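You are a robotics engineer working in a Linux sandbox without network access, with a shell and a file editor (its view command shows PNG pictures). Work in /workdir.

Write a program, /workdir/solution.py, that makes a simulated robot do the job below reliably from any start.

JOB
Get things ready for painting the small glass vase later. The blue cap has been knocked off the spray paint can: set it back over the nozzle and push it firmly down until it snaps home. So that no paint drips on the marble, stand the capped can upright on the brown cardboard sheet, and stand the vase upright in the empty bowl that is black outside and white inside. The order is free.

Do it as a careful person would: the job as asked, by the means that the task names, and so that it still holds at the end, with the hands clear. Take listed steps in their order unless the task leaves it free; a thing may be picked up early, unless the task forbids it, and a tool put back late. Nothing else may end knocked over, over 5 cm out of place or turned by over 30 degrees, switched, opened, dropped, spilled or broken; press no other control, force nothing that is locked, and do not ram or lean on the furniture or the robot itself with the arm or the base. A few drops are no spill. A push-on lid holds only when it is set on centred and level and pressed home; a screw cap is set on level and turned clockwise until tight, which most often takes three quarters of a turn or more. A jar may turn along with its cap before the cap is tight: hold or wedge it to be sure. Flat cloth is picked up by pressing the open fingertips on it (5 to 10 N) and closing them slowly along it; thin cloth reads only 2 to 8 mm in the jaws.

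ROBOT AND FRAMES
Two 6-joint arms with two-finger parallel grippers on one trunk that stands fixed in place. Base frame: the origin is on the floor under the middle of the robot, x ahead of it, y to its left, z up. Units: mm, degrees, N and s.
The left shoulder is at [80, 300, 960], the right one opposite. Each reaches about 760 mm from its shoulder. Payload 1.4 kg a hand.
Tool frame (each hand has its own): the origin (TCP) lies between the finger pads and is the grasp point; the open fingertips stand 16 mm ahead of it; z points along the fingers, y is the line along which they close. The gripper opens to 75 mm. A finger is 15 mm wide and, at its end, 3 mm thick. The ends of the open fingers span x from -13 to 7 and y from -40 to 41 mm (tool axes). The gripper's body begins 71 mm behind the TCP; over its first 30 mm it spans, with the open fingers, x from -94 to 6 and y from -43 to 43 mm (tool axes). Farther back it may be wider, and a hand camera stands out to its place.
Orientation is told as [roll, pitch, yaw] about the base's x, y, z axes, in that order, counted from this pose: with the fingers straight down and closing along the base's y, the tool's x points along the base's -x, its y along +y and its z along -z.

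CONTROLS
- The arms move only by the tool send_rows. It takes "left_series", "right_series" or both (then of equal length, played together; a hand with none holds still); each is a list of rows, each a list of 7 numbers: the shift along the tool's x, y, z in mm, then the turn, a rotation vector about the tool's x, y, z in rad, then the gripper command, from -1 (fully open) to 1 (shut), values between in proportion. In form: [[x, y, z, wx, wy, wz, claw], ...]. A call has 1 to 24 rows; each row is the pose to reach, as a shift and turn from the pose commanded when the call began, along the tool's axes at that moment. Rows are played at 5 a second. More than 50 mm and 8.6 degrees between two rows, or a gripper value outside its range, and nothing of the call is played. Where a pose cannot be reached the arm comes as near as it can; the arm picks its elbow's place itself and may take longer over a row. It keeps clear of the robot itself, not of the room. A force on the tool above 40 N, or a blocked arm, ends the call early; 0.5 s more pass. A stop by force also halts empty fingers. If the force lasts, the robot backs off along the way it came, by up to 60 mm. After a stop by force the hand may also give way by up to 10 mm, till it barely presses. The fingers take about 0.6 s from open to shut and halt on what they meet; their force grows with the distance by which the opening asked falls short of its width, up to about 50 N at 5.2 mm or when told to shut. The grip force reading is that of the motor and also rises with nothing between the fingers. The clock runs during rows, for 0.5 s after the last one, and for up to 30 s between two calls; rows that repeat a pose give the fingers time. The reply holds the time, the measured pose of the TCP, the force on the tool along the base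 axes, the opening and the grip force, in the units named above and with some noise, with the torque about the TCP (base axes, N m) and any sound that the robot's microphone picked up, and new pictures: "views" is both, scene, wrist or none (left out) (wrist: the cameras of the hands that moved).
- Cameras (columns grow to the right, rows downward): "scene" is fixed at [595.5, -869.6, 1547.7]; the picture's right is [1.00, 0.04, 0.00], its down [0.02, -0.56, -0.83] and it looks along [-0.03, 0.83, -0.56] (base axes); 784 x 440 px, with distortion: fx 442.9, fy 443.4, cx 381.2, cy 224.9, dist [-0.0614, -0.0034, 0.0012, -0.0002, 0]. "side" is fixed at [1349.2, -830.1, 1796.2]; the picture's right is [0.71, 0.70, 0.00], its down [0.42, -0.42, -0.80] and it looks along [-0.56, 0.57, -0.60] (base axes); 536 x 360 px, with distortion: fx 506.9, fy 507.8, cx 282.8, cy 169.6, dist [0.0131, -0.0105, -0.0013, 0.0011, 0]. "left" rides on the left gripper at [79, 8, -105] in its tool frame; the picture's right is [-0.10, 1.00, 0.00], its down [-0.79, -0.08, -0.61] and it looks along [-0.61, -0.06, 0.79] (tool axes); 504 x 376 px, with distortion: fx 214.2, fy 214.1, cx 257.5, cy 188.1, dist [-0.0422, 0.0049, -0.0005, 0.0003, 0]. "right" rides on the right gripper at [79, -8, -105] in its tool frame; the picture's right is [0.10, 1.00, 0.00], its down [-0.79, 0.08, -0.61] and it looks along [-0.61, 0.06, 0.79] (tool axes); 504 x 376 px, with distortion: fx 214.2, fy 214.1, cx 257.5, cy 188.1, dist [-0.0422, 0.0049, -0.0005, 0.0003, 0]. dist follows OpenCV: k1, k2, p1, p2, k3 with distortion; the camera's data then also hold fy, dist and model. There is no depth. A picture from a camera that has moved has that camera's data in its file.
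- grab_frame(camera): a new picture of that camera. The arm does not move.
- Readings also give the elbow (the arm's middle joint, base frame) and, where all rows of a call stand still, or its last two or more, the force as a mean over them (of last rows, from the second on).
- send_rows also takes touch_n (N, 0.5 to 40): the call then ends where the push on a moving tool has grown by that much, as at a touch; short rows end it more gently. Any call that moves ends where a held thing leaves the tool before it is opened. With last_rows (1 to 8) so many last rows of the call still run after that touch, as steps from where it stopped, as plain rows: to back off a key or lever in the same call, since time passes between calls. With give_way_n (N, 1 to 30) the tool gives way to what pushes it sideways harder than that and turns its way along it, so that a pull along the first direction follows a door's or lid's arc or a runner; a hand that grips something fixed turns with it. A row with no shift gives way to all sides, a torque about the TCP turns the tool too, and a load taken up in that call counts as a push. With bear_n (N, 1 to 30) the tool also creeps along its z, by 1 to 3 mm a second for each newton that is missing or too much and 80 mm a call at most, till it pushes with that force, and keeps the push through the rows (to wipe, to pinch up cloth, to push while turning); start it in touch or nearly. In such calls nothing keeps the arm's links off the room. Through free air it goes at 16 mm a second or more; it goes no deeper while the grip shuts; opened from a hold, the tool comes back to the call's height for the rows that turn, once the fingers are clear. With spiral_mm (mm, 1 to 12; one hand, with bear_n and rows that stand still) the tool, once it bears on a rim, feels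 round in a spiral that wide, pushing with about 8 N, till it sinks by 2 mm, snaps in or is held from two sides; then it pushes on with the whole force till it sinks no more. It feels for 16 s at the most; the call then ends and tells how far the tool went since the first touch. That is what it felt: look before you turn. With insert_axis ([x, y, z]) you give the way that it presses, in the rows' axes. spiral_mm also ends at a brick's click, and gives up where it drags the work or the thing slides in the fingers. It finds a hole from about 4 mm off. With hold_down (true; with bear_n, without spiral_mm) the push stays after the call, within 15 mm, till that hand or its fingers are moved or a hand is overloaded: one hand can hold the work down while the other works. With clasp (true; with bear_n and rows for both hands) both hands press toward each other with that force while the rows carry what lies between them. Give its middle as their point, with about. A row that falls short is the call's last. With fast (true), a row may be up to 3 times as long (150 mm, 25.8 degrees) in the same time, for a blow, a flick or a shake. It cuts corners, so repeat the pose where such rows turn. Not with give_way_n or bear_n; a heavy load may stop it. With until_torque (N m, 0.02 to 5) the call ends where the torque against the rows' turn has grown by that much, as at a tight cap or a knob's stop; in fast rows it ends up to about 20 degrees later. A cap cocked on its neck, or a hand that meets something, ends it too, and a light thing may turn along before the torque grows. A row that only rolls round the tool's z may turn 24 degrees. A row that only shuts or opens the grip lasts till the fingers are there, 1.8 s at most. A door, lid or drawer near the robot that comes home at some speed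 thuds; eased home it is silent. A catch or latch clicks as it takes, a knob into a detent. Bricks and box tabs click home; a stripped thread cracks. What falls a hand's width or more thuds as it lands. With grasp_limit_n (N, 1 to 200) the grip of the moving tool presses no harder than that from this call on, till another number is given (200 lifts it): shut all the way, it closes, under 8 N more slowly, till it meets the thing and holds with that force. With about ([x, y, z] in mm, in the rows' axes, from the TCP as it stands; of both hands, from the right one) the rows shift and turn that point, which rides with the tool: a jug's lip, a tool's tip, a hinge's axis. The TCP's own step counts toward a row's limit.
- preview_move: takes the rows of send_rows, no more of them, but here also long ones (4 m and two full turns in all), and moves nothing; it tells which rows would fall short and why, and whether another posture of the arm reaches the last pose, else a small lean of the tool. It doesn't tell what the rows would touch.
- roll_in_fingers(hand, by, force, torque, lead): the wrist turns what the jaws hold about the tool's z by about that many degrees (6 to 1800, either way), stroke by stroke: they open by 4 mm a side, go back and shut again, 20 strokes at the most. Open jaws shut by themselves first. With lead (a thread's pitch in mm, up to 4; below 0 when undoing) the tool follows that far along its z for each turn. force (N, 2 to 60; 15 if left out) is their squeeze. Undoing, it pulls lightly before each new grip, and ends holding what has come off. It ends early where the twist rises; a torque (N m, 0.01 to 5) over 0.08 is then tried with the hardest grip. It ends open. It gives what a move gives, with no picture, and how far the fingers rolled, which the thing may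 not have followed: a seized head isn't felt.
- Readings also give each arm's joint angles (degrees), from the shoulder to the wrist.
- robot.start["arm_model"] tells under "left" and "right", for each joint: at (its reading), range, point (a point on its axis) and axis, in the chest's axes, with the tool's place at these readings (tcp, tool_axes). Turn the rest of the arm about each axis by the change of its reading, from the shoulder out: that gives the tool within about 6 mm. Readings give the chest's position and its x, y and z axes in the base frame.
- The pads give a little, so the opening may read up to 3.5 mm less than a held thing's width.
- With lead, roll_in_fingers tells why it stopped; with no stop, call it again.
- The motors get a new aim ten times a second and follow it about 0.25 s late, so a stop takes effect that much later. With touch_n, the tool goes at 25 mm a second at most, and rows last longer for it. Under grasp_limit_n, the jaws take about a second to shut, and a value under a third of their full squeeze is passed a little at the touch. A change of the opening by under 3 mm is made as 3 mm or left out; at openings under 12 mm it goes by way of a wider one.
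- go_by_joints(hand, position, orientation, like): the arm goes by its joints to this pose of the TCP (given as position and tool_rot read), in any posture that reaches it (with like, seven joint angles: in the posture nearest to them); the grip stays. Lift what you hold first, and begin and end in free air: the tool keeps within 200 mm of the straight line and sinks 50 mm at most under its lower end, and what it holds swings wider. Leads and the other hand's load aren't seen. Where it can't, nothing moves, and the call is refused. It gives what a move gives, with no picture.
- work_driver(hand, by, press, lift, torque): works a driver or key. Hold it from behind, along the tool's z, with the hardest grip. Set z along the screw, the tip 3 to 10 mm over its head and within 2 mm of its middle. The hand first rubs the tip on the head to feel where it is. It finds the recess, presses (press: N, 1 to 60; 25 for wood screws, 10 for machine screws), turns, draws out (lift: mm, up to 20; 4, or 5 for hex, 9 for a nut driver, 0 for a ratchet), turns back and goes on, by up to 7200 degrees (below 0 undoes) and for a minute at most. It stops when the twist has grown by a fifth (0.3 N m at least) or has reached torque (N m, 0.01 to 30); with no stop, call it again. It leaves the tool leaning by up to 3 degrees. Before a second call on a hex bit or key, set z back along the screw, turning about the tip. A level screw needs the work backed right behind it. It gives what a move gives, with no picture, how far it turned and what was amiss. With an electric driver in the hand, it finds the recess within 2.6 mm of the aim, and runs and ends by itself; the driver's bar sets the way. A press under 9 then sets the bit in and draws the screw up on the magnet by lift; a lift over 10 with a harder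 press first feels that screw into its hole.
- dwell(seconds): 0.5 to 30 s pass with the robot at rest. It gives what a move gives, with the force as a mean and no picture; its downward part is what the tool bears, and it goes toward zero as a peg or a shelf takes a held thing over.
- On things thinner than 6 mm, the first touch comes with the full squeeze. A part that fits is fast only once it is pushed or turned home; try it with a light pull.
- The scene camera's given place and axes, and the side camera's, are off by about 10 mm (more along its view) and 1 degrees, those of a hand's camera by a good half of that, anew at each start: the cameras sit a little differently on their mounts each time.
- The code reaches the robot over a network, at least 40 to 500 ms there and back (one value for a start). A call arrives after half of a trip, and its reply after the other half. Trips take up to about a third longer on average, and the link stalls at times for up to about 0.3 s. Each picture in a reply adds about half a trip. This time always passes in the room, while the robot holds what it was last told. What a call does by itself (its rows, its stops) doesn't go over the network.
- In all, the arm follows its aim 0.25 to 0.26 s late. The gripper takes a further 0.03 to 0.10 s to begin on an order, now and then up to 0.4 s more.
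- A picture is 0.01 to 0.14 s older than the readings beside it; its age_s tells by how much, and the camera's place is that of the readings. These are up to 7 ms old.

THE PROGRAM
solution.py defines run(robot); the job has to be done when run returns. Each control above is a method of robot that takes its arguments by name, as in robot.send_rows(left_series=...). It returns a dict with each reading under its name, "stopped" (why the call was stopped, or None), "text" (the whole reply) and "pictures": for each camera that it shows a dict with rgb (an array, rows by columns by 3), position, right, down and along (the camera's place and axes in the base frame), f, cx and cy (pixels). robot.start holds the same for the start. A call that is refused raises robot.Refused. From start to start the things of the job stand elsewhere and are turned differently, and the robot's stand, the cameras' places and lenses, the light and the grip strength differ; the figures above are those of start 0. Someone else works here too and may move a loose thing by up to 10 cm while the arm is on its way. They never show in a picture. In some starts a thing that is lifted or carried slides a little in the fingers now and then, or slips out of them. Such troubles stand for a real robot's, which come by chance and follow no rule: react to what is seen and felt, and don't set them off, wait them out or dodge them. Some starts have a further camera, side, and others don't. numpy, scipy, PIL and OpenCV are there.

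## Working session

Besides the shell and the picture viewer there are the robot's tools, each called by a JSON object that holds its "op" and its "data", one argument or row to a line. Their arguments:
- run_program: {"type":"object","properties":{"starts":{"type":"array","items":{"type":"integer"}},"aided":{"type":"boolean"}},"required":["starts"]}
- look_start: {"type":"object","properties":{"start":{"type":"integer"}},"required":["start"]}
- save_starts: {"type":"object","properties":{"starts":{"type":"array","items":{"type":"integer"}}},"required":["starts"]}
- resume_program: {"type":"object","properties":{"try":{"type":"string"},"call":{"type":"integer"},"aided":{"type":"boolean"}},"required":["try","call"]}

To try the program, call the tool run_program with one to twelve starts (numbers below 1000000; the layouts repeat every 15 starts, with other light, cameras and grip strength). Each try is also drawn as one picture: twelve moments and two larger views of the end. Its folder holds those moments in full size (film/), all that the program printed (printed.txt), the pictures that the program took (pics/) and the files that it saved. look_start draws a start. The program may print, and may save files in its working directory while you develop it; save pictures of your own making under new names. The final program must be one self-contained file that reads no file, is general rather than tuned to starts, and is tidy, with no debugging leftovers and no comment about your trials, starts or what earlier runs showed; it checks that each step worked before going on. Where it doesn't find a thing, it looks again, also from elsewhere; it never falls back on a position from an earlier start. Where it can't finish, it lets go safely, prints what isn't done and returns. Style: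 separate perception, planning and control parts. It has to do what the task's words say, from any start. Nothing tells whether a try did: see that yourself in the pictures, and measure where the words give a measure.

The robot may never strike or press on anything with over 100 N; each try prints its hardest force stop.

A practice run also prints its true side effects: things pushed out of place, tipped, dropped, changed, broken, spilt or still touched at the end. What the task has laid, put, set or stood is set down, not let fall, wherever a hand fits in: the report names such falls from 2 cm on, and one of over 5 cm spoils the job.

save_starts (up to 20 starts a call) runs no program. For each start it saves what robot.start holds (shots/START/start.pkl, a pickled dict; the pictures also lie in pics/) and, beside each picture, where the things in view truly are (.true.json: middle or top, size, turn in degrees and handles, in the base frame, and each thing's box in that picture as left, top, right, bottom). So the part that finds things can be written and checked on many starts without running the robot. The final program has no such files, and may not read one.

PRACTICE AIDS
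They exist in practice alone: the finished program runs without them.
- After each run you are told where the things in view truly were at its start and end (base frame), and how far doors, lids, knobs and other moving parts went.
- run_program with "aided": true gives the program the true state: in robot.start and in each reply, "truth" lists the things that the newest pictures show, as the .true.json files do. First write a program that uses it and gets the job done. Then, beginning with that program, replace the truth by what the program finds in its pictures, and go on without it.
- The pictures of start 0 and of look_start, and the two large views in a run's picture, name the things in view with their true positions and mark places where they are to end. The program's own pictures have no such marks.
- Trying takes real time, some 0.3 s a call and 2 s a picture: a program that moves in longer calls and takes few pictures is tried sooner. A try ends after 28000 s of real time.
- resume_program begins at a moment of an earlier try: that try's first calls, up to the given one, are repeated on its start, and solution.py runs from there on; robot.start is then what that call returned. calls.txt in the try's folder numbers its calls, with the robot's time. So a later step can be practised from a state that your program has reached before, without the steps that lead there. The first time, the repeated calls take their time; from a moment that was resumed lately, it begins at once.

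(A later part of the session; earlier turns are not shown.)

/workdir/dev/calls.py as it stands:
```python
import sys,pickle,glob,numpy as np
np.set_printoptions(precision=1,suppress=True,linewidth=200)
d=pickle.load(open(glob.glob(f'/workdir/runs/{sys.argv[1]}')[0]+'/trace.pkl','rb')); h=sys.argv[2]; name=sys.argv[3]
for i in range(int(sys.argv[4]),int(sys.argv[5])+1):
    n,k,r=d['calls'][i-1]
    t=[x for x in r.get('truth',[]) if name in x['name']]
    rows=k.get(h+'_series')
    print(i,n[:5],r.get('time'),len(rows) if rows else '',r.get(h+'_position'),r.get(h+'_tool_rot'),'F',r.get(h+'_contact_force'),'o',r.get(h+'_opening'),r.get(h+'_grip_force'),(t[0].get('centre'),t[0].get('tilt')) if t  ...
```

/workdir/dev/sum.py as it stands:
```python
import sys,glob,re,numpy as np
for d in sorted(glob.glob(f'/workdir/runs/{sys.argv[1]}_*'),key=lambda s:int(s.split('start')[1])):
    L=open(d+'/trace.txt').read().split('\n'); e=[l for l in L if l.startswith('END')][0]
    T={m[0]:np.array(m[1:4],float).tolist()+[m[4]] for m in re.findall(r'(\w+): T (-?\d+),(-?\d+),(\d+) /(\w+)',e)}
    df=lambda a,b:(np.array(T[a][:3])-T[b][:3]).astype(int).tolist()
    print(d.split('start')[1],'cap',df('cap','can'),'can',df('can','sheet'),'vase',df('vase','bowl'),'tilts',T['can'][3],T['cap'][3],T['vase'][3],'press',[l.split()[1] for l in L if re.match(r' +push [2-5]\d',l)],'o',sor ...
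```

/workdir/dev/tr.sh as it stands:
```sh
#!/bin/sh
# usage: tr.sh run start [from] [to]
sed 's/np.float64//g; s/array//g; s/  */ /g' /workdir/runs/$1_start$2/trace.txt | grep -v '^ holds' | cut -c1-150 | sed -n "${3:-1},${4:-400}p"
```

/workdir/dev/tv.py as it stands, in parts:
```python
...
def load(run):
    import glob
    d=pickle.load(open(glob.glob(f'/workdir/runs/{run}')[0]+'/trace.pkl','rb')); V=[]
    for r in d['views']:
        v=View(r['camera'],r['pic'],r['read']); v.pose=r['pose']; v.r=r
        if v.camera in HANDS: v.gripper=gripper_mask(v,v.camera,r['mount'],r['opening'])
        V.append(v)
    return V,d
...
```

{"op": "run_program", "data": {
  "starts": [15,16,17,18,19,20,21,22,23,24,25,26],
  "aided": true
}}

```text
start 15: the program ran to its end; ended at 352 s after 195 calls; force stops 0; side effects: none; picture: runs/024_start15/film.png
truly, at the start (base frame, mm): spray paint can middle [724.0, -92.0, 998.0], turned 108.0 degrees; spray card top [655.0, -349.0, 913.0], turned -175.0 degrees; bud vase middle [530.0, 47.0, 968.0], turned 87.0 degrees; cereal bowl middle [770.0, 229.0, 944.0], turned 3.0 degrees; scrap cardboard sheet middle [655.0, -349.0, 912.0], turned -175.0 degrees; lid middle [620.0, -20.0, 933.0], turned -90.0 degrees; left pot cupboard door middle [552.0, 381.0, 484.0], turned to 0.0 degrees (shut 0.0, open 108.0); spray button middle [724.0, -92.0, 1096.0], slid to -0.0 (shut 0.0, open 3.0)
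truly, at the end (base frame, mm): spray paint can middle [612.0, -354.0, 1002.0], turned 85.0 degrees; spray card top [655.0, -349.0, 913.0], turned -175.0 degrees; bud vase middle [761.0, 222.0, 976.0], turned 109.0 degrees; cereal bowl middle [770.0, 229.0, 944.0], turned 3.0 degrees; lid middle [612.0, -354.0, 1091.0], turned -158.0 degrees; scrap cardboard sheet middle [655.0, -349.0, 912.0], turned -175.0 degrees
truly, parts that move: left pot cupboard door turns from 0 (shut) to 108 (open) degrees: 0 at the start, 0 to 0 on the way, 0 at the end; spray button slides from 0 (shut) to 3 (open) mm: -0 at the start, -0 to -0 on the way, -0 at the end; top tool unit drawer slides from 0 (shut) to 475 (open) mm: 0 at the start, 0 to 0 on the way, 0 at the end; kitchen scale tare button slides from 0 (shut) to 2 (open) mm: -0 at the start, -0 to -0 on the way, -0 at the end
>> 124 ['heard: snap']
Done.

start 16: the program ran to its end; ended at 283 s after 194 calls; force stops 0; side effects: none; picture: runs/024_start16/film.png
truly, at the start (base frame, mm): spray paint can middle [493.0, -118.0, 998.0], turned 122.0 degrees; spray card top [645.0, -345.0, 913.0], turned 0.0 degrees; bud vase middle [488.0, 81.0, 968.0], turned -139.0 degrees; cereal bowl middle [696.0, 52.0, 944.0], turned 177.0 degrees; scrap cardboard sheet middle [645.0, -345.0, 912.0], turned 0.0 degrees; spray button middle [493.0, -118.0, 1096.0], slid to -0.0 (shut 0.0, open 3.0); lid middle [570.0, -20.0, 933.0], turned -90.0 degrees; top tool unit drawer middle [699.0, -567.0, 771.0], slid to 0.0 (shut 0.0, open 475.0); left pot cupboard door middle [502.0, 381.0, 484.0], turned to 0.0 degrees (shut 0.0, open 108.0); potting scoop middle [600.0, -700.0, 931.0], turned 0.0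 degrees
truly, at the end (base frame, mm): spray paint can middle [603.0, -339.0, 1002.0], turned 94.0 degrees; spray card top [645.0, -345.0, 913.0], turned 0.0 degrees; bud vase middle [695.0, 43.0, 976.0], turned -133.0 degrees; cereal bowl middle [696.0, 52.0, 944.0], turned 177.0 degrees; lid middle [603.0, -339.0, 1091.0], turned -123.0 degrees; scrap cardboard sheet middle [645.0, -345.0, 912.0], turned 0.0 degrees
truly, parts that move: spray button slides from 0 (shut) to 3 (open) mm: -0 at the start, -0 to -0 on the way, -0 at the end; top tool unit drawer slides from 0 (shut) to 475 (open) mm: 0 at the start, 0 to 0 on the way, 0 at the end; left pot cupboard door turns from 0 (shut) to 108 (open) degrees: 0 at the start, 0 to 0 on the way, 0 at the end; kitchen scale tare button slides from 0 (shut) to 2 (open) mm: -0 at the start, -0 to -0 on the way, -0 at the end
>> 123 ['heard: snap']
Done.

start 17: the program ran to its end; ended at 299 s after 202 calls; force stops 0; side effects: none; picture: runs/024_start17/film.png
truly, at the start (base frame, mm): spray paint can middle [604.0, -118.0, 998.0], turned 162.0 degrees; spray card top [602.0, -376.0, 913.0], turned -179.0 degrees; bud vase middle [523.0, 183.0, 968.0], turned -102.0 degrees; cereal bowl middle [685.0, 194.0, 944.0], turned 51.0 degrees; scrap cardboard sheet middle [602.0, -376.0, 912.0], turned -179.0 degrees; lid middle [570.0, -20.0, 933.0], turned -90.0 degrees; spray button middle [604.0, -118.0, 1096.0], slid to -0.0 (shut 0.0, open 3.0); left pot cupboard door middle [502.0, 381.0, 484.0], turned to 0.0 degrees (shut 0.0, open 108.0)
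truly, at the end (base frame, mm): spray paint can middle [603.0, -371.0, 1002.0], turned 136.0 degrees; spray card top [602.0, -376.0, 913.0], turned -179.0 degrees; bud vase middle [681.0, 188.0, 976.0], turned -98.0 degrees; cereal bowl middle [685.0, 194.0, 944.0], turned 51.0 degrees; lid middle [603.0, -371.0, 1091.0], turned -126.0 degrees; scrap cardboard sheet middle [602.0, -376.0, 912.0], turned -179.0 degrees
truly, parts that move: spray button slides from 0 (shut) to 3 (open) mm: -0 at the start, -0 to -0 on the way, -0 at the end; left pot cupboard door turns from 0 (shut) to 108 (open) degrees: 0 at the start, 0 to 0 on the way, 0 at the end; top tool unit drawer slides from 0 (shut) to 475 (open) mm: 0 at the start, 0 to 0 on the way, 0 at the end; kitchen scale tare button slides from 0 (shut) to 2 (open) mm: -0 at the start, -0 to -0 on the way, -0 at the end
>> 129 ['heard: snap']
Done.

start 18: the program ran to its end; ended at 409 s after 278 calls; force stops 0; side effects: none; picture: runs/024_start18/film.png
truly, at the start (base frame, mm): spray paint can middle [624.0, -171.0, 998.0], turned -75.0 degrees; spray card top [702.0, -400.0, 913.0], turned -3.0 degrees; bud vase middle [564.0, 101.0, 968.0], turned -87.0 degrees; cereal bowl middle [723.0, 60.0, 944.0], turned -90.0 degrees; scrap cardboard sheet middle [702.0, -400.0, 912.0], turned -3.0 degrees; lid middle [620.0, -70.0, 933.0], turned -90.0 degrees; spray button middle [624.0, -171.0, 1096.0], slid to -0.0 (shut 0.0, open 3.0); left pot cupboard door middle [552.0, 331.0, 484.0], turned to 0.0 degrees (shut 0.0, open 108.0)
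truly, at the end (base frame, mm): spray paint can middle [703.0, -396.0, 1002.0], turned -96.0 degrees; spray card top [702.0, -400.0, 913.0], turned -3.0 degrees; bud vase middle [716.0, 55.0, 976.0], turned -83.0 degrees; cereal bowl middle [723.0, 60.0, 944.0], turned -90.0 degrees; lid middle [703.0, -396.0, 1091.0], turned -120.0 degrees; scrap cardboard sheet middle [702.0, -400.0, 912.0], turned -3.0 degrees
truly, parts that move: spray button slides from 0 (shut) to 3 (open) mm: -0 at the start, -0 to -0 on the way, -0 at the end; left pot cupboard door turns from 0 (shut) to 108 (open) degrees: 0 at the start, 0 to 0 on the way, 0 at the end; top tool unit drawer slides from 0 (shut) to 475 (open) mm: 0 at the start, 0 to 0 on the way, 0 at the end; kitchen scale tare button slides from 0 (shut) to 2 (open) mm: -0 at the start, -0 to -0 on the way, -0 at the end
>> 126 ['heard: snap']
Setback: the vase is not where it was
Done.

start 19: the program ran to its end; ended at 337 s after 200 calls; force stops 0; side effects: none; picture: runs/024_start19/film.png
truly, at the start (base frame, mm): spray paint can middle [531.0, -155.0, 998.0], turned -101.0 degrees; spray card top [545.0, -345.0, 913.0], turned 0.0 degrees; bud vase middle [561.0, 76.0, 968.0], turned 90.0 degrees; cereal bowl middle [548.0, 254.0, 944.0], turned 147.0 degrees; scrap cardboard sheet middle [545.0, -345.0, 912.0], turned 0.0 degrees; lid middle [470.0, -20.0, 933.0], turned -90.0 degrees; spray button middle [531.0, -155.0, 1096.0], slid to -0.0 (shut 0.0, open 3.0); left pot cupboard door middle [402.0, 381.0, 484.0], turned to 0.0 degrees (shut 0.0, open 108.0)
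truly, at the end (base frame, mm): spray paint can middle [543.0, -345.0, 1002.0], turned -123.0 degrees; spray card top [545.0, -345.0, 913.0], turned 0.0 degrees; bud vase middle [547.0, 250.0, 976.0], turned 109.0 degrees; cereal bowl middle [548.0, 254.0, 944.0], turned 147.0 degrees; lid middle [543.0, -345.0, 1091.0], turned -131.0 degrees; scrap cardboard sheet middle [545.0, -345.0, 912.0], turned 0.0 degrees; clay plant pot middle [730.0, 400.0, 969.0], turned -90.0 degrees
truly, parts that move: spray button slides from 0 (shut) to 3 (open) mm: -0 at the start, -0 to -0 on the way, -0 at the end; left pot cupboard door turns from 0 (shut) to 108 (open) degrees: 0 at the start, 0 to 0 on the way, 0 at the end; top tool unit drawer slides from 0 (shut) to 475 (open) mm: 0 at the start, 0 to 0 on the way, 0 at the end; kitchen scale tare button slides from 0 (shut) to 2 (open) mm: -0 at the start, -0 to -0 on the way, -0 at the end
>> 128 ['heard: snap']
Done.

start 20: the program ran to its end; ended at 355 s after 243 calls; force stops 0; side effects: none; picture: runs/024_start20/film.png
truly, at the start (base frame, mm): spray paint can middle [505.0, -114.0, 998.0], turned -135.0 degrees; spray card top [645.0, -345.0, 913.0], turned 0.0 degrees; bud vase middle [520.0, 191.0, 968.0], turned -61.0 degrees; cereal bowl middle [671.0, 164.0, 944.0], turned -83.0 degrees; scrap cardboard sheet middle [645.0, -345.0, 912.0], turned 0.0 degrees; spray button middle [505.0, -114.0, 1096.0], slid to -0.0 (shut 0.0, open 3.0); lid middle [570.0, -20.0, 933.0], turned -90.0 degrees; top tool unit drawer middle [699.0, -567.0, 771.0], slid to 0.0 (shut 0.0, open 475.0); left pot cupboard door middle [502.0, 381.0, 484.0], turned to 0.0 degrees (shut 0.0, open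 108.0); potting scoop middle [600.0, -700.0, 931.0], turned 0.0 degrees
truly, at the end (base frame, mm): spray paint can middle [604.0, -339.0, 1002.0], turned -161.0 degrees; spray card top [645.0, -345.0, 913.0], turned 0.0 degrees; bud vase middle [667.0, 155.0, 976.0], turned -57.0 degrees; cereal bowl middle [671.0, 164.0, 944.0], turned -83.0 degrees; lid middle [604.0, -339.0, 1091.0], turned -123.0 degrees; scrap cardboard sheet middle [645.0, -345.0, 912.0], turned 0.0 degrees
truly, parts that move: spray button slides from 0 (shut) to 3 (open) mm: -0 at the start, -0 to -0 on the way, -0 at the end; top tool unit drawer slides from 0 (shut) to 475 (open) mm: 0 at the start, 0 to 0 on the way, 0 at the end; left pot cupboard door turns from 0 (shut) to 108 (open) degrees: 0 at the start, 0 to 0 on the way, 0 at the end; kitchen scale tare button slides from 0 (shut) to 2 (open) mm: -0 at the start, -0 to -0 on the way, -0 at the end
>> 124 ['heard: snap']
Setback: the vase is not where it was
Done.

start 21: the program ran to its end; ended at 846 s after 536 calls; force stops 0; side effects: bud vase tipped; picture: runs/024_start21/film.png
truly, at the start (base frame, mm): spray paint can middle [549.0, -117.0, 998.0], turned 16.0 degrees; spray card top [595.0, -345.0, 913.0], turned 0.0 degrees; bud vase middle [633.0, 61.0, 968.0], turned 123.0 degrees; cereal bowl middle [561.0, 250.0, 944.0], turned 158.0 degrees; scrap cardboard sheet middle [595.0, -345.0, 912.0], turned 0.0 degrees; lid middle [520.0, -20.0, 933.0], turned -90.0 degrees; spray button middle [549.0, -117.0, 1096.0], slid to -0.0 (shut 0.0, open 3.0); left pot cupboard door middle [452.0, 381.0, 484.0], turned to 0.0 degrees (shut 0.0, open 108.0); top tool unit drawer middle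 [649.0, -567.0, 771.0], slid to 0.0 (shut 0.0, open 475.0)
truly, at the end (base frame, mm): spray paint can middle [596.0, -342.0, 1002.0], turned -9.0 degrees; spray card top [595.0, -345.0, 913.0], turned 0.0 degrees; bud vase middle [536.0, 255.0, 969.0], turned 104.0 degrees; cereal bowl middle [561.0, 250.0, 944.0], turned 158.0 degrees; lid middle [596.0, -342.0, 1091.0], turned -126.0 degrees; scrap cardboard sheet middle [595.0, -345.0, 912.0], turned 0.0 degrees
truly, parts that move: spray button slides from 0 (shut) to 3 (open) mm: -0 at the start, -0 to -0 on the way, -0 at the end; left pot cupboard door turns from 0 (shut) to 108 (open) degrees: 0 at the start, 0 to 0 on the way, 0 at the end; top tool unit drawer slides from 0 (shut) to 475 (open) mm: 0 at the start, 0 to 0 on the way, 0 at the end; kitchen scale tare button slides from 0 (shut) to 2 (open) mm: -0 at the start, -0 to -0 on the way, -0 at the end
>> 127 ['heard: snap']
Setback: the vase is not where it was
Setback: the vase is nowhere to be seen
Setback: the vase is nowhere to be seen
Setback: the vase is nowhere to be seen
Setback: the vase is nowhere to be seen
Setback: the vase is nowhere to be seen
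Setback: the vase is nowhere to be seen
Not done: the vase does not stand in the bowl

start 22: the program ran to its end; ended at 955 s after 551 calls; force stops 0; side effects: bud vase tipped; spray paint/cap on the floor; bud vase was dropped, not set down; picture: runs/024_start22/film.png
truly, at the start (base frame, mm): spray paint can middle [558.0, -64.0, 998.0], turned 59.0 degrees; spray card top [713.0, -317.0, 913.0], turned -178.0 degrees; bud vase middle [534.0, 220.0, 968.0], turned -135.0 degrees; cereal bowl middle [711.0, 260.0, 944.0], turned 36.0 degrees; scrap cardboard sheet middle [713.0, -317.0, 912.0], turned -178.0 degrees; spray button middle [558.0, -64.0, 1096.0], slid to -0.0 (shut 0.0, open 3.0); lid middle [620.0, 30.0, 933.0], turned -90.0 degrees; potting scoop middle [650.0, -650.0, 931.0], turned 0.0 degrees; top tool unit drawer middle [749.0, -517.0, 771.0], slid to 0.0 (shut 0.0, open 475.0)
truly, at the end (base frame, mm): spray paint can middle [705.0, -314.0, 1002.0], turned 26.0 degrees; spray card top [713.0, -317.0, 913.0], turned -178.0 degrees; bud vase middle [647.0, 168.0, 940.0], turned -118.0 degrees; cereal bowl middle [711.0, 260.0, 944.0], turned 36.0 degrees; spray button middle [705.0, -314.0, 1100.0], slid to -0.0 (shut 0.0, open 3.0); scrap cardboard sheet middle [713.0, -317.0, 912.0], turned -178.0 degrees
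truly, parts that move: spray button slides from 0 (shut) to 3 (open) mm: -0 at the start, -0 to -0 on the way, -0 at the end; top tool unit drawer slides from 0 (shut) to 475 (open) mm: 0 at the start, 0 to 0 on the way, 0 at the end; kitchen scale tare button slides from 0 (shut) to 2 (open) mm: -0 at the start, -0 to -0 on the way, -0 at the end
>> 96 ['heard: thud', 'stopped in row 5 (right hand): the held thing left the tool; the commanded pose is now the measured one']
Setback: stopped in row 5 (right hand): the held thing left the tool; the commanded pose is now the measured one
Setback: there is no place in reach to cap the can
Setback: there is no place in reach to cap the can
Setback: there is no place in reach to cap the can
Setback: there is no place in reach to cap the can
Setback: there is no place in reach to cap the can
Setback: there is no place in reach to cap the can
Setback: there is no place in reach to cap the can
>> 236 ['stopped in row 5 (left hand): the held thing left the tool; the commanded pose is now the measured one']
Setback: stopped in row 5 (left hand): the held thing left the tool; the commanded pose is now the measured one
>> 292 ['stopped in row 5 (left hand): the held thing left the tool; the commanded pose is now the measured one']
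Setback: stopped in row 5 (left hand): the held thing left the tool; the commanded pose is now the measured one
Setback: the vase is not where it was
Setback: the vase is not where it was
Setback: the vase is not where it was
Setback: the vase is not where it was
Setback: the vase is not where it was
Setback: the vase is not where it was
Not done: the cap is not snapped onto the can; the vase does not stand in the bowl

start 23: the program ran to its end; ended at 376 s after 236 calls; force stops 0; side effects: none; picture: runs/024_start23/film.png
truly, at the start (base frame, mm): spray paint can middle [550.0, -112.0, 998.0], turned 153.0 degrees; spray card top [648.0, -348.0, 913.0], turned 178.0 degrees; bud vase middle [596.0, 207.0, 968.0], turned 88.0 degrees; cereal bowl middle [751.0, 143.0, 944.0], turned 123.0 degrees; scrap cardboard sheet middle [648.0, -348.0, 912.0], turned 178.0 degrees; spray button middle [550.0, -112.0, 1096.0], slid to -0.0 (shut 0.0, open 3.0); lid middle [620.0, -20.0, 933.0], turned -90.0 degrees; left pot cupboard door middle [552.0, 381.0, 484.0], turned to 0.0 degrees (shut 0.0, open 108.0)
truly, at the end (base frame, mm): spray paint can middle [627.0, -341.0, 1002.0], turned 128.0 degrees; spray card top [648.0, -348.0, 913.0], turned 178.0 degrees; bud vase middle [752.0, 136.0, 976.0], turned 74.0 degrees; cereal bowl middle [751.0, 143.0, 944.0], turned 123.0 degrees; lid middle [627.0, -341.0, 1091.0], turned -114.0 degrees; scrap cardboard sheet middle [648.0, -348.0, 912.0], turned 178.0 degrees
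truly, parts that move: spray button slides from 0 (shut) to 3 (open) mm: -0 at the start, -0 to -0 on the way, -0 at the end; left pot cupboard door turns from 0 (shut) to 108 (open) degrees: 0 at the start, 0 to 0 on the way, 0 at the end; top tool unit drawer slides from 0 (shut) to 475 (open) mm: 0 at the start, 0 to 0 on the way, 0 at the end; kitchen scale tare button slides from 0 (shut) to 2 (open) mm: -0 at the start, -0 to -0 on the way, -0 at the end
>> 123 ['heard: snap']
Setback: the vase is not where it was
Done.

start 24: the program ran to its end; ended at 900 s after 509 calls; force stops 0; side effects: bud vase tipped; picture: runs/024_start24/film.png
truly, at the start (base frame, mm): spray paint can middle [617.0, -141.0, 998.0], turned 25.0 degrees; spray card top [575.0, -385.0, 913.0], turned 87.0 degrees; bud vase middle [496.0, 183.0, 968.0], turned 9.0 degrees; cereal bowl middle [710.0, 104.0, 944.0], turned 164.0 degrees; scrap cardboard sheet middle [575.0, -385.0, 912.0], turned 87.0 degrees; lid middle [570.0, -20.0, 933.0], turned -90.0 degrees; spray button middle [617.0, -141.0, 1096.0], slid to -0.0 (shut 0.0, open 3.0); left pot cupboard door middle [502.0, 381.0, 484.0], turned to 0.0 degrees (shut 0.0, open 108.0)
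truly, at the end (base frame, mm): spray paint can middle [577.0, -384.0, 1002.0], turned 0.0 degrees; spray card top [575.0, -385.0, 913.0], turned 87.0 degrees; bud vase middle [501.0, 214.0, 940.0], turned 26.0 degrees; cereal bowl middle [710.0, 104.0, 944.0], turned 164.0 degrees; lid middle [577.0, -384.0, 1091.0], turned -128.0 degrees; scrap cardboard sheet middle [575.0, -385.0, 912.0], turned 87.0 degrees
truly, parts that move: spray button slides from 0 (shut) to 3 (open) mm: -0 at the start, -0 to -0 on the way, -0 at the end; left pot cupboard door turns from 0 (shut) to 108 (open) degrees: 0 at the start, 0 to 0 on the way, 0 at the end; top tool unit drawer slides from 0 (shut) to 475 (open) mm: 0 at the start, 0 to 0 on the way, 0 at the end; kitchen scale tare button slides from 0 (shut) to 2 (open) mm: -0 at the start, -0 to -0 on the way, -0 at the end
>> 121 ['heard: snap']
Setback: the vase is not where it was
Setback: the vase is nowhere to be seen
Setback: the vase is nowhere to be seen
Setback: the vase is nowhere to be seen
Setback: the vase is nowhere to be seen
Setback: the vase is nowhere to be seen
Setback: the vase is nowhere to be seen
Setback: the vase is nowhere to be seen
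Not done: the vase does not stand in the bowl

start 25: the program ran to its end; ended at 355 s after 239 calls; force stops 0; side effects: none; picture: runs/024_start25/film.png
truly, at the start (base frame, mm): spray paint can middle [669.0, -108.0, 998.0], turned -70.0 degrees; spray card top [645.0, -345.0, 913.0], turned 0.0 degrees; bud vase middle [558.0, 185.0, 968.0], turned 149.0 degrees; cereal bowl middle [709.0, 83.0, 944.0], turned -84.0 degrees; scrap cardboard sheet middle [645.0, -345.0, 912.0], turned 0.0 degrees; lid middle [570.0, -20.0, 933.0], turned -90.0 degrees; spray button middle [669.0, -108.0, 1096.0], slid to -0.0 (shut 0.0, open 3.0); top tool unit drawer middle [699.0, -567.0, 771.0], slid to 0.0 (shut 0.0, open 475.0); left pot cupboard door middle [502.0, 381.0, 484.0], turned to 0.0 degrees (shut 0.0, open 108.0); potting scoop middle [600.0, -700.0, 931.0], turned 0.0 degrees
truly, at the end (base frame, mm): spray paint can middle [623.0, -342.0, 1002.0], turned -92.0 degrees; spray card top [645.0, -345.0, 913.0], turned 0.0 degrees; bud vase middle [706.0, 76.0, 976.0], turned 140.0 degrees; cereal bowl middle [709.0, 83.0, 944.0], turned -84.0 degrees; lid middle [623.0, -342.0, 1091.0], turned -123.0 degrees; scrap cardboard sheet middle [645.0, -345.0, 912.0], turned 0.0 degrees
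truly, parts that move: spray button slides from 0 (shut) to 3 (open) mm: -0 at the start, -0 to -0 on the way, -0 at the end; top tool unit drawer slides from 0 (shut) to 475 (open) mm: 0 at the start, 0 to 0 on the way, 0 at the end; left pot cupboard door turns from 0 (shut) to 108 (open) degrees: 0 at the start, 0 to 0 on the way, 0 at the end; kitchen scale tare button slides from 0 (shut) to 2 (open) mm: -0 at the start, -0 to -0 on the way, -0 at the end
>> 124 ['heard: snap']
Setback: the vase is not where it was
Done.

start 26: the program ran to its end; ended at 281 s after 190 calls; force stops 0; side effects: none; picture: runs/024_start26/film.png
truly, at the start (base frame, mm): spray paint can middle [563.0, 25.0, 998.0], turned 22.0 degrees; spray card top [483.0, -223.0, 913.0], turned -3.0 degrees; bud vase middle [389.0, 234.0, 968.0], turned 123.0 degrees; cereal bowl middle [546.0, 240.0, 944.0], turned -4.0 degrees; lid middle [420.0, 130.0, 933.0], turned -90.0 degrees; potting scoop middle [450.0, -550.0, 931.0], turned 0.0 degrees; scrap cardboard sheet middle [483.0, -223.0, 912.0], turned -3.0 degrees; spray button middle [563.0, 25.0, 1096.0], slid to -0.0 (shut 0.0, open 3.0); top tool unit drawer middle [549.0, -417.0, 771.0], slid to 0.0 (shut 0.0, open 475.0); ball of twine middle [620.0, -660.0, 945.0], turned -90.0 degrees
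truly, at the end (base frame, mm): spray paint can middle [478.0, -225.0, 1002.0], turned -1.0 degrees; spray card top [483.0, -223.0, 913.0], turned -3.0 degrees; bud vase middle [546.0, 240.0, 976.0], turned 127.0 degrees; cereal bowl middle [546.0, 240.0, 944.0], turned -4.0 degrees; lid middle [478.0, -225.0, 1091.0], turned -130.0 degrees; scrap cardboard sheet middle [483.0, -223.0, 912.0], turned -3.0 degrees; potting scoop middle [450.0, -550.0, 931.0], turned 0.0 degrees; kitchen scale tare button middle [624.0, -535.0, 929.0], slid to -0.0 (shut 0.0, open 2.0)
truly, parts that move: spray button slides from 0 (shut) to 3 (open) mm: -0 at the start, -0 to -0 on the way, -0 at the end; top tool unit drawer slides from 0 (shut) to 475 (open) mm: 0 at the start, 0 to 0 on the way, 0 at the end; kitchen scale tare button slides from 0 (shut) to 2 (open) mm: -0 at the start, -0 to -0 on the way, -0 at the end
>> 120 ['heard: snap']
Done.
```

```bash
cd /workdir/dev; python3 sum.py 024 | cut -c1-150; for s in 21 24; do sh tr.sh 024 $s | sed -n '/stand_vase/,+34p' | grep -v 'search\|glance\|is_in_bowl' | head -30; done
```

```text
15 cap [0, 0, 155] can [-43, -5, 3] vase [-9, -7, 8] tilts 0 0 0 press ['24.0'] o ['38.2'] ['Done.']
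16 cap [0, 0, 155] can [-42, 6, 3] vase [-1, -9, 8] tilts 0 0 0 press ['24.0', '28.0'] o ['38.1'] ['Done.']
17 cap [0, 0, 155] can [1, 5, 3] vase [-4, -6, 8] tilts 0 0 0 press ['24.0'] o ['37.7'] ['Done.']
18 cap [0, 0, 155] can [1, 4, 3] vase [-7, -5, 8] tilts 0 0 0 press ['24.0'] o ['38.4'] ['Setback: the vase is not where it was', 'Done.']
19 cap [0, 0, 155] can [-2, 0, 3] vase [-1, -4, 8] tilts 0 0 0 press ['24.0'] o ['37.6'] ['Done.']
20 cap [0, 0, 155] can [-41, 6, 3] vase [-4, -9, 8] tilts 0 0 0 press ['24.0'] o ['37.8'] ['Setback: the vase is not where it was', 'Done.']
21 cap [0, 0, 155] can [1, 3, 3] vase [-25, 5, -12] tilts 0 0 60 press ['24.0'] o ['37.2', '37.4'] ['Setback: the vase is not where it was', 'Setback:
22 cap [-195, 9, 207] can [-8, 3, 3] vase [-64, -92, -22] tilts 0 0 100 press [] o ['37.2'] ['Setback: stopped in row 5 (right hand): the held thing l
23 cap [0, 0, 155] can [-21, 7, 3] vase [1, -7, 8] tilts 0 0 0 press ['24.0'] o ['38.2'] ['Setback: the vase is not where it was', 'Done.']
24 cap [0, 0, 155] can [2, 1, 3] vase [-209, 110, -23] tilts 0 0 100 press ['24.0'] o [] ['Setback: the vase is not where it was', 'Setback: the vase 
25 cap [0, 0, 155] can [-22, 3, 3] vase [-3, -7, 8] tilts 0 0 0 press ['24.0'] o ['37.5'] ['Setback: the vase is not where it was', 'Done.']
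26 cap [0, 0, 155] can [-5, -2, 3] vase [0, 0, 8] tilts 0 0 0 press ['24.0'] o ['36.9'] ['Done.']
 stand_vase_in_bowl [call 141 t 207.7 cpu 50]
 fetch vase [554.7 249.3 915.5] [call 141 t 207.7 cpu 50]
 fetch left vase left p66 a-23 [call 141 t 207.7 cpu 50]
 v33 le sight vase 0.56 [632.7 60.6 908.6] T 633,61,910 /0 rival 0.56 [637. 58.]
 v34 le sight vase 0.59 [634. 63.3 910.2] T 633,61,910 /0 rival 0.55 [636.7 62.6]
 v35 le sight vase -0.02 None T 719,110,910 /0 rival 0.57 [721. 116.3]
PRINT Setback: the vase is not where it was
 released can: T 596,-342,913 /0; cap: T 596,-342,1068 /0; vase: T 719,110,910 /0;
 v36 le sight bowl 0.94 [554.8 248.8 907.7] T 561,250,910 /0 
 vase_in_bowl False rival 0.07 [548.8 228.8] T 719,110,910 /0
 stand_vase_in_bowl [call 161 t 236.4 cpu 55]
 fetch vase [554.8 248.8 915.7] [call 161 t 236.4 cpu 55]
 fetch left vase left p70 a-4 [call 183 t 260.0 cpu 72]
 v47 le sight vase 0.42 [721.2 112.1 908.6] T 719,110,910 /0 rival 0.42 [726. 111.]
 v48 le sight vase 0.47 [721.7 117.1 910.2] T 719,110,910 /0 rival 0.44 [737.2 114.1]
 v49 le sight vase 0.60 [719.1 118.4 911.8] T 719,110,910 /0 rival 0.54 [720.7 118.1]
 v50 le sight vase 0.62 [716.4 117.8 913.4] T 719,110,910 /0 rival 0.58 [716.1 117.4]
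 v51 le sight vase 0.62 [716.4 117.8 913.4] T 719,110,910 /0 rival 0.63 [717.4 117.8]
 lifted w 1.1 fr [1.6 7. 5.1 5.8 1.7 2.3]
 v52 in_hand vase sup 0.61 None None o 37.2 T 720,110,935 /1
 v53 in_hand vase sup 0.34 None None o 37.4 T 461,255,985 /27
 v53 le sight bowl 0.84 [555.9 254. 909. ] T 561,250,910 /0 
 v54 in_hand vase sup 0.22 None None o 37.4 T 570,247,983 /27
 v54 le sight bowl 1.00 [555.8 255.1 910.3] T 561,250,910 /0 
 confirm bowl <main.Hand object at [call 216 t 325.7 cpu 83]
 v55 sc sight bowl 0.92 [552.2 244.1 913.4] T 561,250,910 /0 
 set_down left left p70 a-6 [555.8 255.1 918.3] [call 219 t 330.5 cpu 83]
 push 1.5 [-0.2 0.3 -0.7]
 push 0.0 [ 0.1 -0. 0.7]
 released can: T 596,-342,913 /0; cap: T 596,-342,1068 /0; vase: T 536,255,898 /60;
 stand_vase_in_bowl [call 135 t 224.4 cpu 48]
 fetch vase [714.4 100.4 915.2] [call 135 t 224.4 cpu 48]
 fetch left vase left p75 a-27 [call 135 t 224.4 cpu 48]
 v33 le sight vase 0.58 [502.6 181.3 908.6] T 496,183,910 /0 rival 0.57 [505. 180.]
 v34 le sight vase 0.58 [511.5 175.3 910.2] T 496,183,910 /0 rival 0.56 [515.6 173.3]
 v35 le sight vase 0.20 None T 501,214,887 /100 rival 0.20 [531.5 180.3]
PRINT Setback: the vase is not where it was
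 released can: T 577,-384,913 /0; cap: T 577,-384,1068 /0; vase: T 501,214,887 /100;
 v36 le sight bowl 0.99 [713.9 99.8 907. ] T 710,104,910 /0 
 vase_in_bowl False rival -0.07 [698.9 86.8] T 501,214,887 /100
 stand_vase_in_bowl [call 155 t 255.0 cpu 54]
 fetch vase [713.9 99.8 915. ] [call 155 t 255.0 cpu 54]
PRINT Setback: the vase is nowhere to be seen
 v55 le sight bowl 1.00 [714.5 99.1 906.6] T 710,104,910 /0 
 vase_in_bowl False rival -0.04 [701.5 86.1] T 501,214,887 /100
 stand_vase_in_bowl [call 205 t 345.1 cpu 83]
 fetch vase [714.5 99.1 914.6] [call 205 t 345.1 cpu 83]
PRINT Setback: the vase is nowhere to be seen
 v74 le sight bowl 1.00 [715.6 99.7 906.5] T 710,104,910 /0 
 vase_in_bowl False rival -0.05 [699.6 86.7] T 501,214,887 /100
 stand_vase_in_bowl [call 255 t 435.0 cpu 113]
 fetch vase [715.6 99.7 914.5] [call 255 t 435.0 cpu 113]
PRINT Setback: the vase is nowhere to be seen
 stand_vase_in_bowl [call 305 t 529.3 cpu 146]
 fetch vase [714.9 99.9 915.2] [call 305 t 529.3 cpu 146]
PRINT Setback: the vase is nowhere to be seen
 v112 le sight bowl 1.00 [713.6 99.3 907.4] T 710,104,910 /0 
 vase_in_bowl False rival -0.05 [698.6 86.3] T 501,214,887 /100
 stand_vase_in_bowl [call 355 t 620.7 cpu 178]
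 fetch vase [713.6 99.3 915.4] [call 355 t 620.7 cpu 178]
```

```bash
cd /workdir/dev; python3 calls.py 024_start24 left vase 136 147 | cut -c1-160; cat > wk.py <<'E'
import sys,pickle,glob,numpy as np
for f in sorted(sum([glob.glob(f'/workdir/runs/{p}*/trace.pkl') for p in sys.argv[1:]],[])):
    d=pickle.load(open(f,'rb')); last={}; prev=None
    for i,(n,k,r) in enumerate(d['calls']):
        for t in r.get('truth',[]):
            if t['name'] in('bud vase','lid','cereal bowl','spray paint can','scrap cardboard sheet'):
                c=np.array(t['centre'])
                if t['name'] in last and prev:
                    c0,t0=last[t['name']]; rr=r if 'left_position' in r else prev
                    if np.hypot(*(c-c0)[:2])>15 and t0==0 and min(rr['left_opening'],rr['right_opening'],prev['left_opening'],prev['right_opening'])>70:
                        h=min(('left','right'),key=lambda h:np.linalg.norm(c0-prev[h+'_position']))
                        print(f.split('/')[3],i+1,n[:5],t['name'],c0,'->',c,t['tilt'],'d%.0f'%np.hypot(*(c-c0)[:2]),'hand before %.0f after %.0f, to new %.0f'%(np.linalg.norm(c0-prev[h+'_position']),np.linalg.norm(c0-rr[h+'_position']),np.linalg.norm(c-rr[h+'_position'])),rr['time'])
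                last[t['name']]=c,t['tilt']
        if 'left_position' in r: prev=r
E
python3 wk.py 015 016 017 018 019 024
```

```text
136 send_ 226.4 5 [347.9, 222.0, 1162.5] [1.5, -48.2, -16.0] F [-1.1, 1.6, -3.6] o 75.0 0.1 ([496.0, 183.0, 968.0], 0) 
137 send_ 228.3 5 [330.7, 265.5, 1077.8] [0.3, -57.5, -26.7] F [1.8, -1.7, 2.9] o 75.0 0.0 ([496.0, 183.0, 968.0], 0) 
138 dwell 229.6  [330.7, 265.6, 1077.7] [0.3, -57.4, -26.6] F [2.2, -0.4, 2.6] o 75.0 0.2 ([496.0, 183.0, 968.0], 0) 
139 grab_ None  None None F None o None None ([496.0, 183.0, 968.0], 0) 
140 send_ 233.6 6 [382.3, 242.6, 1041.1] [-0.1, -59.1, -26.9] F [-0.6, 2.4, 2.5] o 75.0 0.1 ([496.0, 183.0, 968.0], 0) 
141 dwell 234.8  [382.4, 242.4, 1041.2] [0.0, -59.1, -26.9] F [-0.7, 1.0, 2.2] o 75.0 0.1 ([496.0, 183.0, 968.0], 0) 
142 grab_ None  None None F None o None None ([496.0, 183.0, 968.0], 0) 
143 send_ 238.6 6 [431.3, 216.5, 1012.7] [0.1, -63.2, -26.8] F [-0.5, 1.4, 1.9] o 75.0 0.0 ([521.0, 167.0, 959.0], 65) 
144 dwell 239.8  [431.2, 216.5, 1012.6] [0.1, -63.2, -26.8] F [-0.3, 0.7, 2.8] o 75.0 0.1 ([501.0, 214.0, 940.0], 100) 
145 grab_ None  None None F None o None None ([501.0, 214.0, 940.0], 100) 
146 send_ 244.0 8 [431.1, 216.4, 1012.3] [0.0, -63.1, -26.8] F [-0.2, 1.1, 1.3] o 75.0 0.0 ([501.0, 214.0, 940.0], 100) 
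147 send_ 246.4 8 [356.6, 256.2, 1022.0] [0.2, -63.4, -26.6] F [2.5, -2.2, 2.3] o 75.0 0.1 ([501.0, 214.0, 940.0], 100) 
015_start4 78 send_ bud vase [561.  76. 968.] -> [566.  53. 969.] 1 d24 hand before 177 after 125, to new 114 131.5
016_start13 387 send_ bud vase [545. 136. 968.] -> [591.  58. 969.] 2 d91 hand before 165 after 117, to new 190 504.1
018_start8 44 send_ bud vase [596. 207. 968.] -> [650. 236. 968.] 0 d61 hand before 158 after 103, to new 154 91.6
019_start1 125 send_ bud vase [485.  76. 968.] -> [558.  58. 969.] 1 d75 hand before 157 after 99, to new 168 220.4
019_start5 46 send_ bud vase [520. 191. 968.] -> [499. 123. 968.] 0 d71 hand before 154 after 104, to new 122 83.2
024_start18 186 send_ bud vase [564. 101. 968.] -> [553.  50. 968.] 0 d52 hand before 146 after 96, to new 117 272.3
024_start20 146 send_ bud vase [520. 191. 968.] -> [524. 125. 969.] 3 d66 hand before 154 after 97, to new 130 220.1
024_start21 149 send_ bud vase [633.  61. 968.] -> [696.  98. 968.] 0 d73 hand before 157 after 102, to new 153 220.8
024_start21 150 dwell bud vase [696.  98. 968.] -> [719. 110. 968.] 0 d26 hand before 153 after 153, to new 175 221.9
024_start23 145 send_ bud vase [596. 207. 968.] -> [615. 262. 968.] 0 d58 hand before 155 after 98, to new 122 234.4
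024_start24 143 send_ bud vase [496. 183. 968.] -> [521. 167. 959.] 65 d30 hand before 148 after 85, to new 116 238.6
024_start25 146 send_ bud vase [558. 185. 968.] -> [612. 202. 968.] 0 d57 hand before 144 after 91, to new 139 218.1
```

```bash
cd /workdir/dev; sh tr.sh 024 22 | sed -n '/put_cap_on/,+22p' | grep -v 'sight cap' | head -14;  python3 calls.py 024_start22 right lid 88 99 | grep -v grab | cut -c1-170; sh tr.sh 024 22 | grep -A3 'in_hand vase\|lifted' | grep -v '^--' | tail -14;  python3 calls.py 024_start22 left vase 232 238 | grep -v grab | cut -c1-170; python3 calls.py 024_start22 left vase 289 294 | grep -v grab | cut -c1-170; python3 calls.py 024_start21 left vase 204 212 | grep -v grab | cut -c1-170
```

```text
 put_cap_on [call 68 t 132.7 cpu 52]
 fetch cap [ 598.5 -316.3 1069.8] [call 68 t 132.7 cpu 52]
 fetch right cap right p58 a30 [call 68 t 132.7 cpu 52]
 lifted w 0.1 fr [0.8 7.5 5. 5.6 0.9 1.8]
 v21 in_hand cap sup 0.95 [637.6 21.5 938. ] lean [-0.3 -0.4] [1.1 0.7 0.5] o 62.7 T 620,30,933 /0
 v22 in_hand cap sup 0.88 [ 516.7 -314. 1120.9] lean [-0.2 -0.1] [-0.2 -0.1 0.1] o 62.7 T 510,-305,1120 /0
 v22 ri sight can 0.96 [ 595.1 -316.1 914.1] T 588,-306,913 /0 
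 >> 96 176.8 ['heard: thud', 'stopped in row 5 (right hand): the held thing left the tool; the commanded pose is now the measured one']
PRINT Setback: stopped in row 5 (right hand): the held thing left the tool; the commanded pose is now the measured one
 released can: T 588,-306,913 /0; cap: T 510,-305,1120 /0; vase: T 534,220,910 /0;
 bring_can_in_reach [call 101 t 186.9 cpu 53]
 search cap [ 597.4 -314.7 919.9] T 510,-305,1120 /0 
PRINT Setback: there is no place in reach to cap the can
 bring_can_in_reach [call 123 t 215.1 cpu 54]
89 send_ 163.3 8 [632.8, 24.9, 921.9] [4.8, -51.4, 24.8] F [-4.1, -1.9, -0.2] o 62.7 3.5 ([620.0, 31.0, 933.0], 0) 
90 send_ 165.2 5 [634.6, 25.2, 945.4] [4.8, -51.0, 24.8] F [1.5, 1.7, 0.8] o 62.7 3.2 ([620.0, 31.0, 957.0], 0) 
91 dwell 166.6  [634.9, 25.3, 946.9] [4.8, -51.2, 24.8] F [5.9, 3.8, 1.9] o 62.7 3.1 ([620.0, 31.0, 957.0], 0) 
93 send_ 172.3 20 [521.7, -306.1, 1129.1] [3.9, -50.7, -5.9] F [1.6, 1.3, -1.1] o 62.7 3.3 ([510.0, -305.0, 1144.0], 0) 
94 dwell 173.7  [521.7, -306.2, 1129.2] [3.9, -50.7, -5.9] F [0.0, 0.4, -2.6] o 62.7 3.2 ([510.0, -305.0, 1144.0], 0) 
96 send_ 176.8 5 [552.9, -305.7, 1126.6] [3.7, -49.9, -6.0] F [3.0, 0.1, 2.4] o 42.4 0.0  stopped in row 5 (right hand):
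97 dwell 178.6  [552.9, -305.7, 1126.6] [3.7, -49.9, -5.9] F [3.5, -0.2, 3.9] o 15.4 0.0  
98 go_by 179.7  [552.9, -305.8, 1126.5] [3.7, -49.9, -6.0] F [0.7, -0.7, 0.6] o 0.0 46.0  
99 send_ 182.6 8 [552.9, -305.8, 1126.5] [3.7, -49.9, -6.0] F [0.2, 0.2, -0.9] o 75.0 0.0  
 v22 ri sight can 0.96 [ 595.1 -316.1 914.1] T 588,-306,913 /0 
 lifted w 4.0 fr [2.4 6.5 4.5 4.1 2.4 2.3]
 v37 in_hand can sup 0.78 [ 596.9 -317.5 978.8] lean [-0.1 0.2] [ 0.8 -0.4 -0.2] o 65.2 T 588,-307,976 /1
 carry_to right [ 650.7 -326. 912.5] [call 151 t 254.5 cpu 56]
 route can [ 601. -317. 1099.] [ 628. -322. 1099.] [ 655. -326. 1099.] [ 655. -326. 1061.]
 lifted w 4.0 fr [2.2 7.3 2.6 3.8 1.9 2.4]
 v46 in_hand can sup 0.87 [ 649.3 -326.6 933.7] lean [-0.6 -0.1] [ 2. -0. -4.5] o 65.0 T 639,-315,931 /0
 carry_to right [ 718.3 -324.1 912.7] [call 192 t 312.5 cpu 58]
 v47 in_hand can sup 0.84 [ 715.5 -325.5 920.6] lean [ 2.4 -0.2] [-0. 0. 0.1] o 65.0 T 707,-315,913 /3
 lifted w 1.5 fr [1.8 6.6 7. 4.1 1.5 1.3]
 v72 in_hand vase sup 0.65 None None o 37.2 T 544,221,944 /1
 >> 292 486.7 ['stopped in row 5 (left hand): the held thing left the tool; the commanded pose is now the measured one']
PRINT Setback: stopped in row 5 (left hand): the held thing left the tool; the commanded pose is now the measured one
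 released can: T 705,-314,913 /0; cap: T 510,-305,1120 /0; vase: T 647,168,888 /100;
232 send_ 374.6 1 [549.8, 221.5, 993.0] [1.5, -66.6, -11.9] F [-4.9, 1.8, -2.0] o 75.0 0.0 ([534.0, 220.0, 968.0], 0) 
233 dwell 375.9  [550.1, 221.8, 991.6] [1.5, -66.4, -11.9] F [-3.2, 1.2, 0.1] o 75.0 0.0 ([534.0, 220.0, 968.0], 0) 
235 send_ 382.8 8 [551.1, 222.6, 993.3] [1.7, -66.8, -11.8] F [-3.2, 0.4, 0.1] o 37.2 17.8 ([534.0, 221.0, 968.0], 1) 
236 send_ 385.4 5 [555.4, 222.1, 1037.7] [2.2, -69.5, -12.3] F [-2.2, -0.5, -1.2] o 20.2 0.0 ([543.0, 221.0, 968.0], 0) stopped in row 5 (left hand): 
237 dwell 387.2  [555.2, 221.4, 1037.8] [2.2, -69.5, -12.4] F [0.1, 0.6, 0.5] o 0.0 7.6 ([543.0, 221.0, 968.0], 0) 
238 go_by 388.2  [555.2, 221.4, 1037.8] [2.2, -69.5, -12.4] F [0.0, -0.7, -0.5] o 0.0 7.6 ([543.0, 221.0, 968.0], 0) 
289 send_ 481.0 5 [560.1, 220.5, 1026.8] [1.3, -67.4, -11.6] F [-0.4, 0.9, -5.6] o 37.2 17.8 ([544.0, 221.0, 1003.0], 1) 
290 dwell 482.4  [560.1, 220.2, 1026.8] [1.3, -67.4, -11.6] F [-0.1, 0.4, -4.0] o 37.2 17.2 ([544.0, 221.0, 1003.0], 1) 
292 send_ 486.7 6 [600.1, 255.6, 1079.3] [1.2, -69.1, -6.7] F [0.6, 0.3, -0.4] o 13.8 0.0 ([647.0, 168.0, 940.0], 100) stopped in row 5 (left hand): 
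293 dwell 488.5  [600.0, 255.4, 1079.2] [1.2, -69.1, -6.8] F [-0.3, 1.1, 0.2] o 0.0 17.0 ([647.0, 168.0, 940.0], 100) 
294 go_by 489.5  [600.0, 255.4, 1079.2] [1.2, -69.1, -6.8] F [0.5, 0.2, -0.2] o 0.0 18.2 ([647.0, 168.0, 940.0], 100) 
205 send_ 309.4 8 [723.3, 111.1, 1009.7] [-8.2, -70.7, 2.8] F [-3.1, 0.5, -0.4] o 37.2 16.3 ([719.0, 110.0, 968.0], 1) 
206 send_ 311.0 5 [724.0, 111.0, 1045.7] [-9.7, -72.1, 4.1] F [-9.4, 2.6, -2.3] o 37.2 15.7 ([721.0, 109.0, 1004.0], 1) 
207 send_ 312.2 3 [722.9, 112.3, 1032.1] [-7.1, -69.8, 1.8] F [-14.4, 4.0, -3.8] o 37.2 15.7 ([718.0, 111.0, 991.0], 1) 
208 send_ 313.0 1 [723.7, 110.8, 1036.4] [-7.9, -70.6, 2.5] F [-8.4, 1.7, -4.7] o 37.2 15.5 ([720.0, 110.0, 994.0], 1) 
209 dwell 314.1  [723.7, 110.8, 1036.6] [-8.0, -70.6, 2.5] F [-5.2, 1.5, -3.2] o 37.2 15.0 ([720.0, 110.0, 994.0], 1) 
211 send_ 320.2 20 [438.9, 257.3, 1095.2] [-7.5, -71.3, 0.7] F [5.1, -0.4, 2.5] o 37.4 15.6 ([461.0, 255.0, 1059.0], 27) 
212 dwell 321.3  [439.0, 257.5, 1095.1] [-7.5, -71.3, 0.8] F [2.3, -1.1, 0.7] o 37.4 15.7 ([461.0, 255.0, 1059.0], 27) 
```

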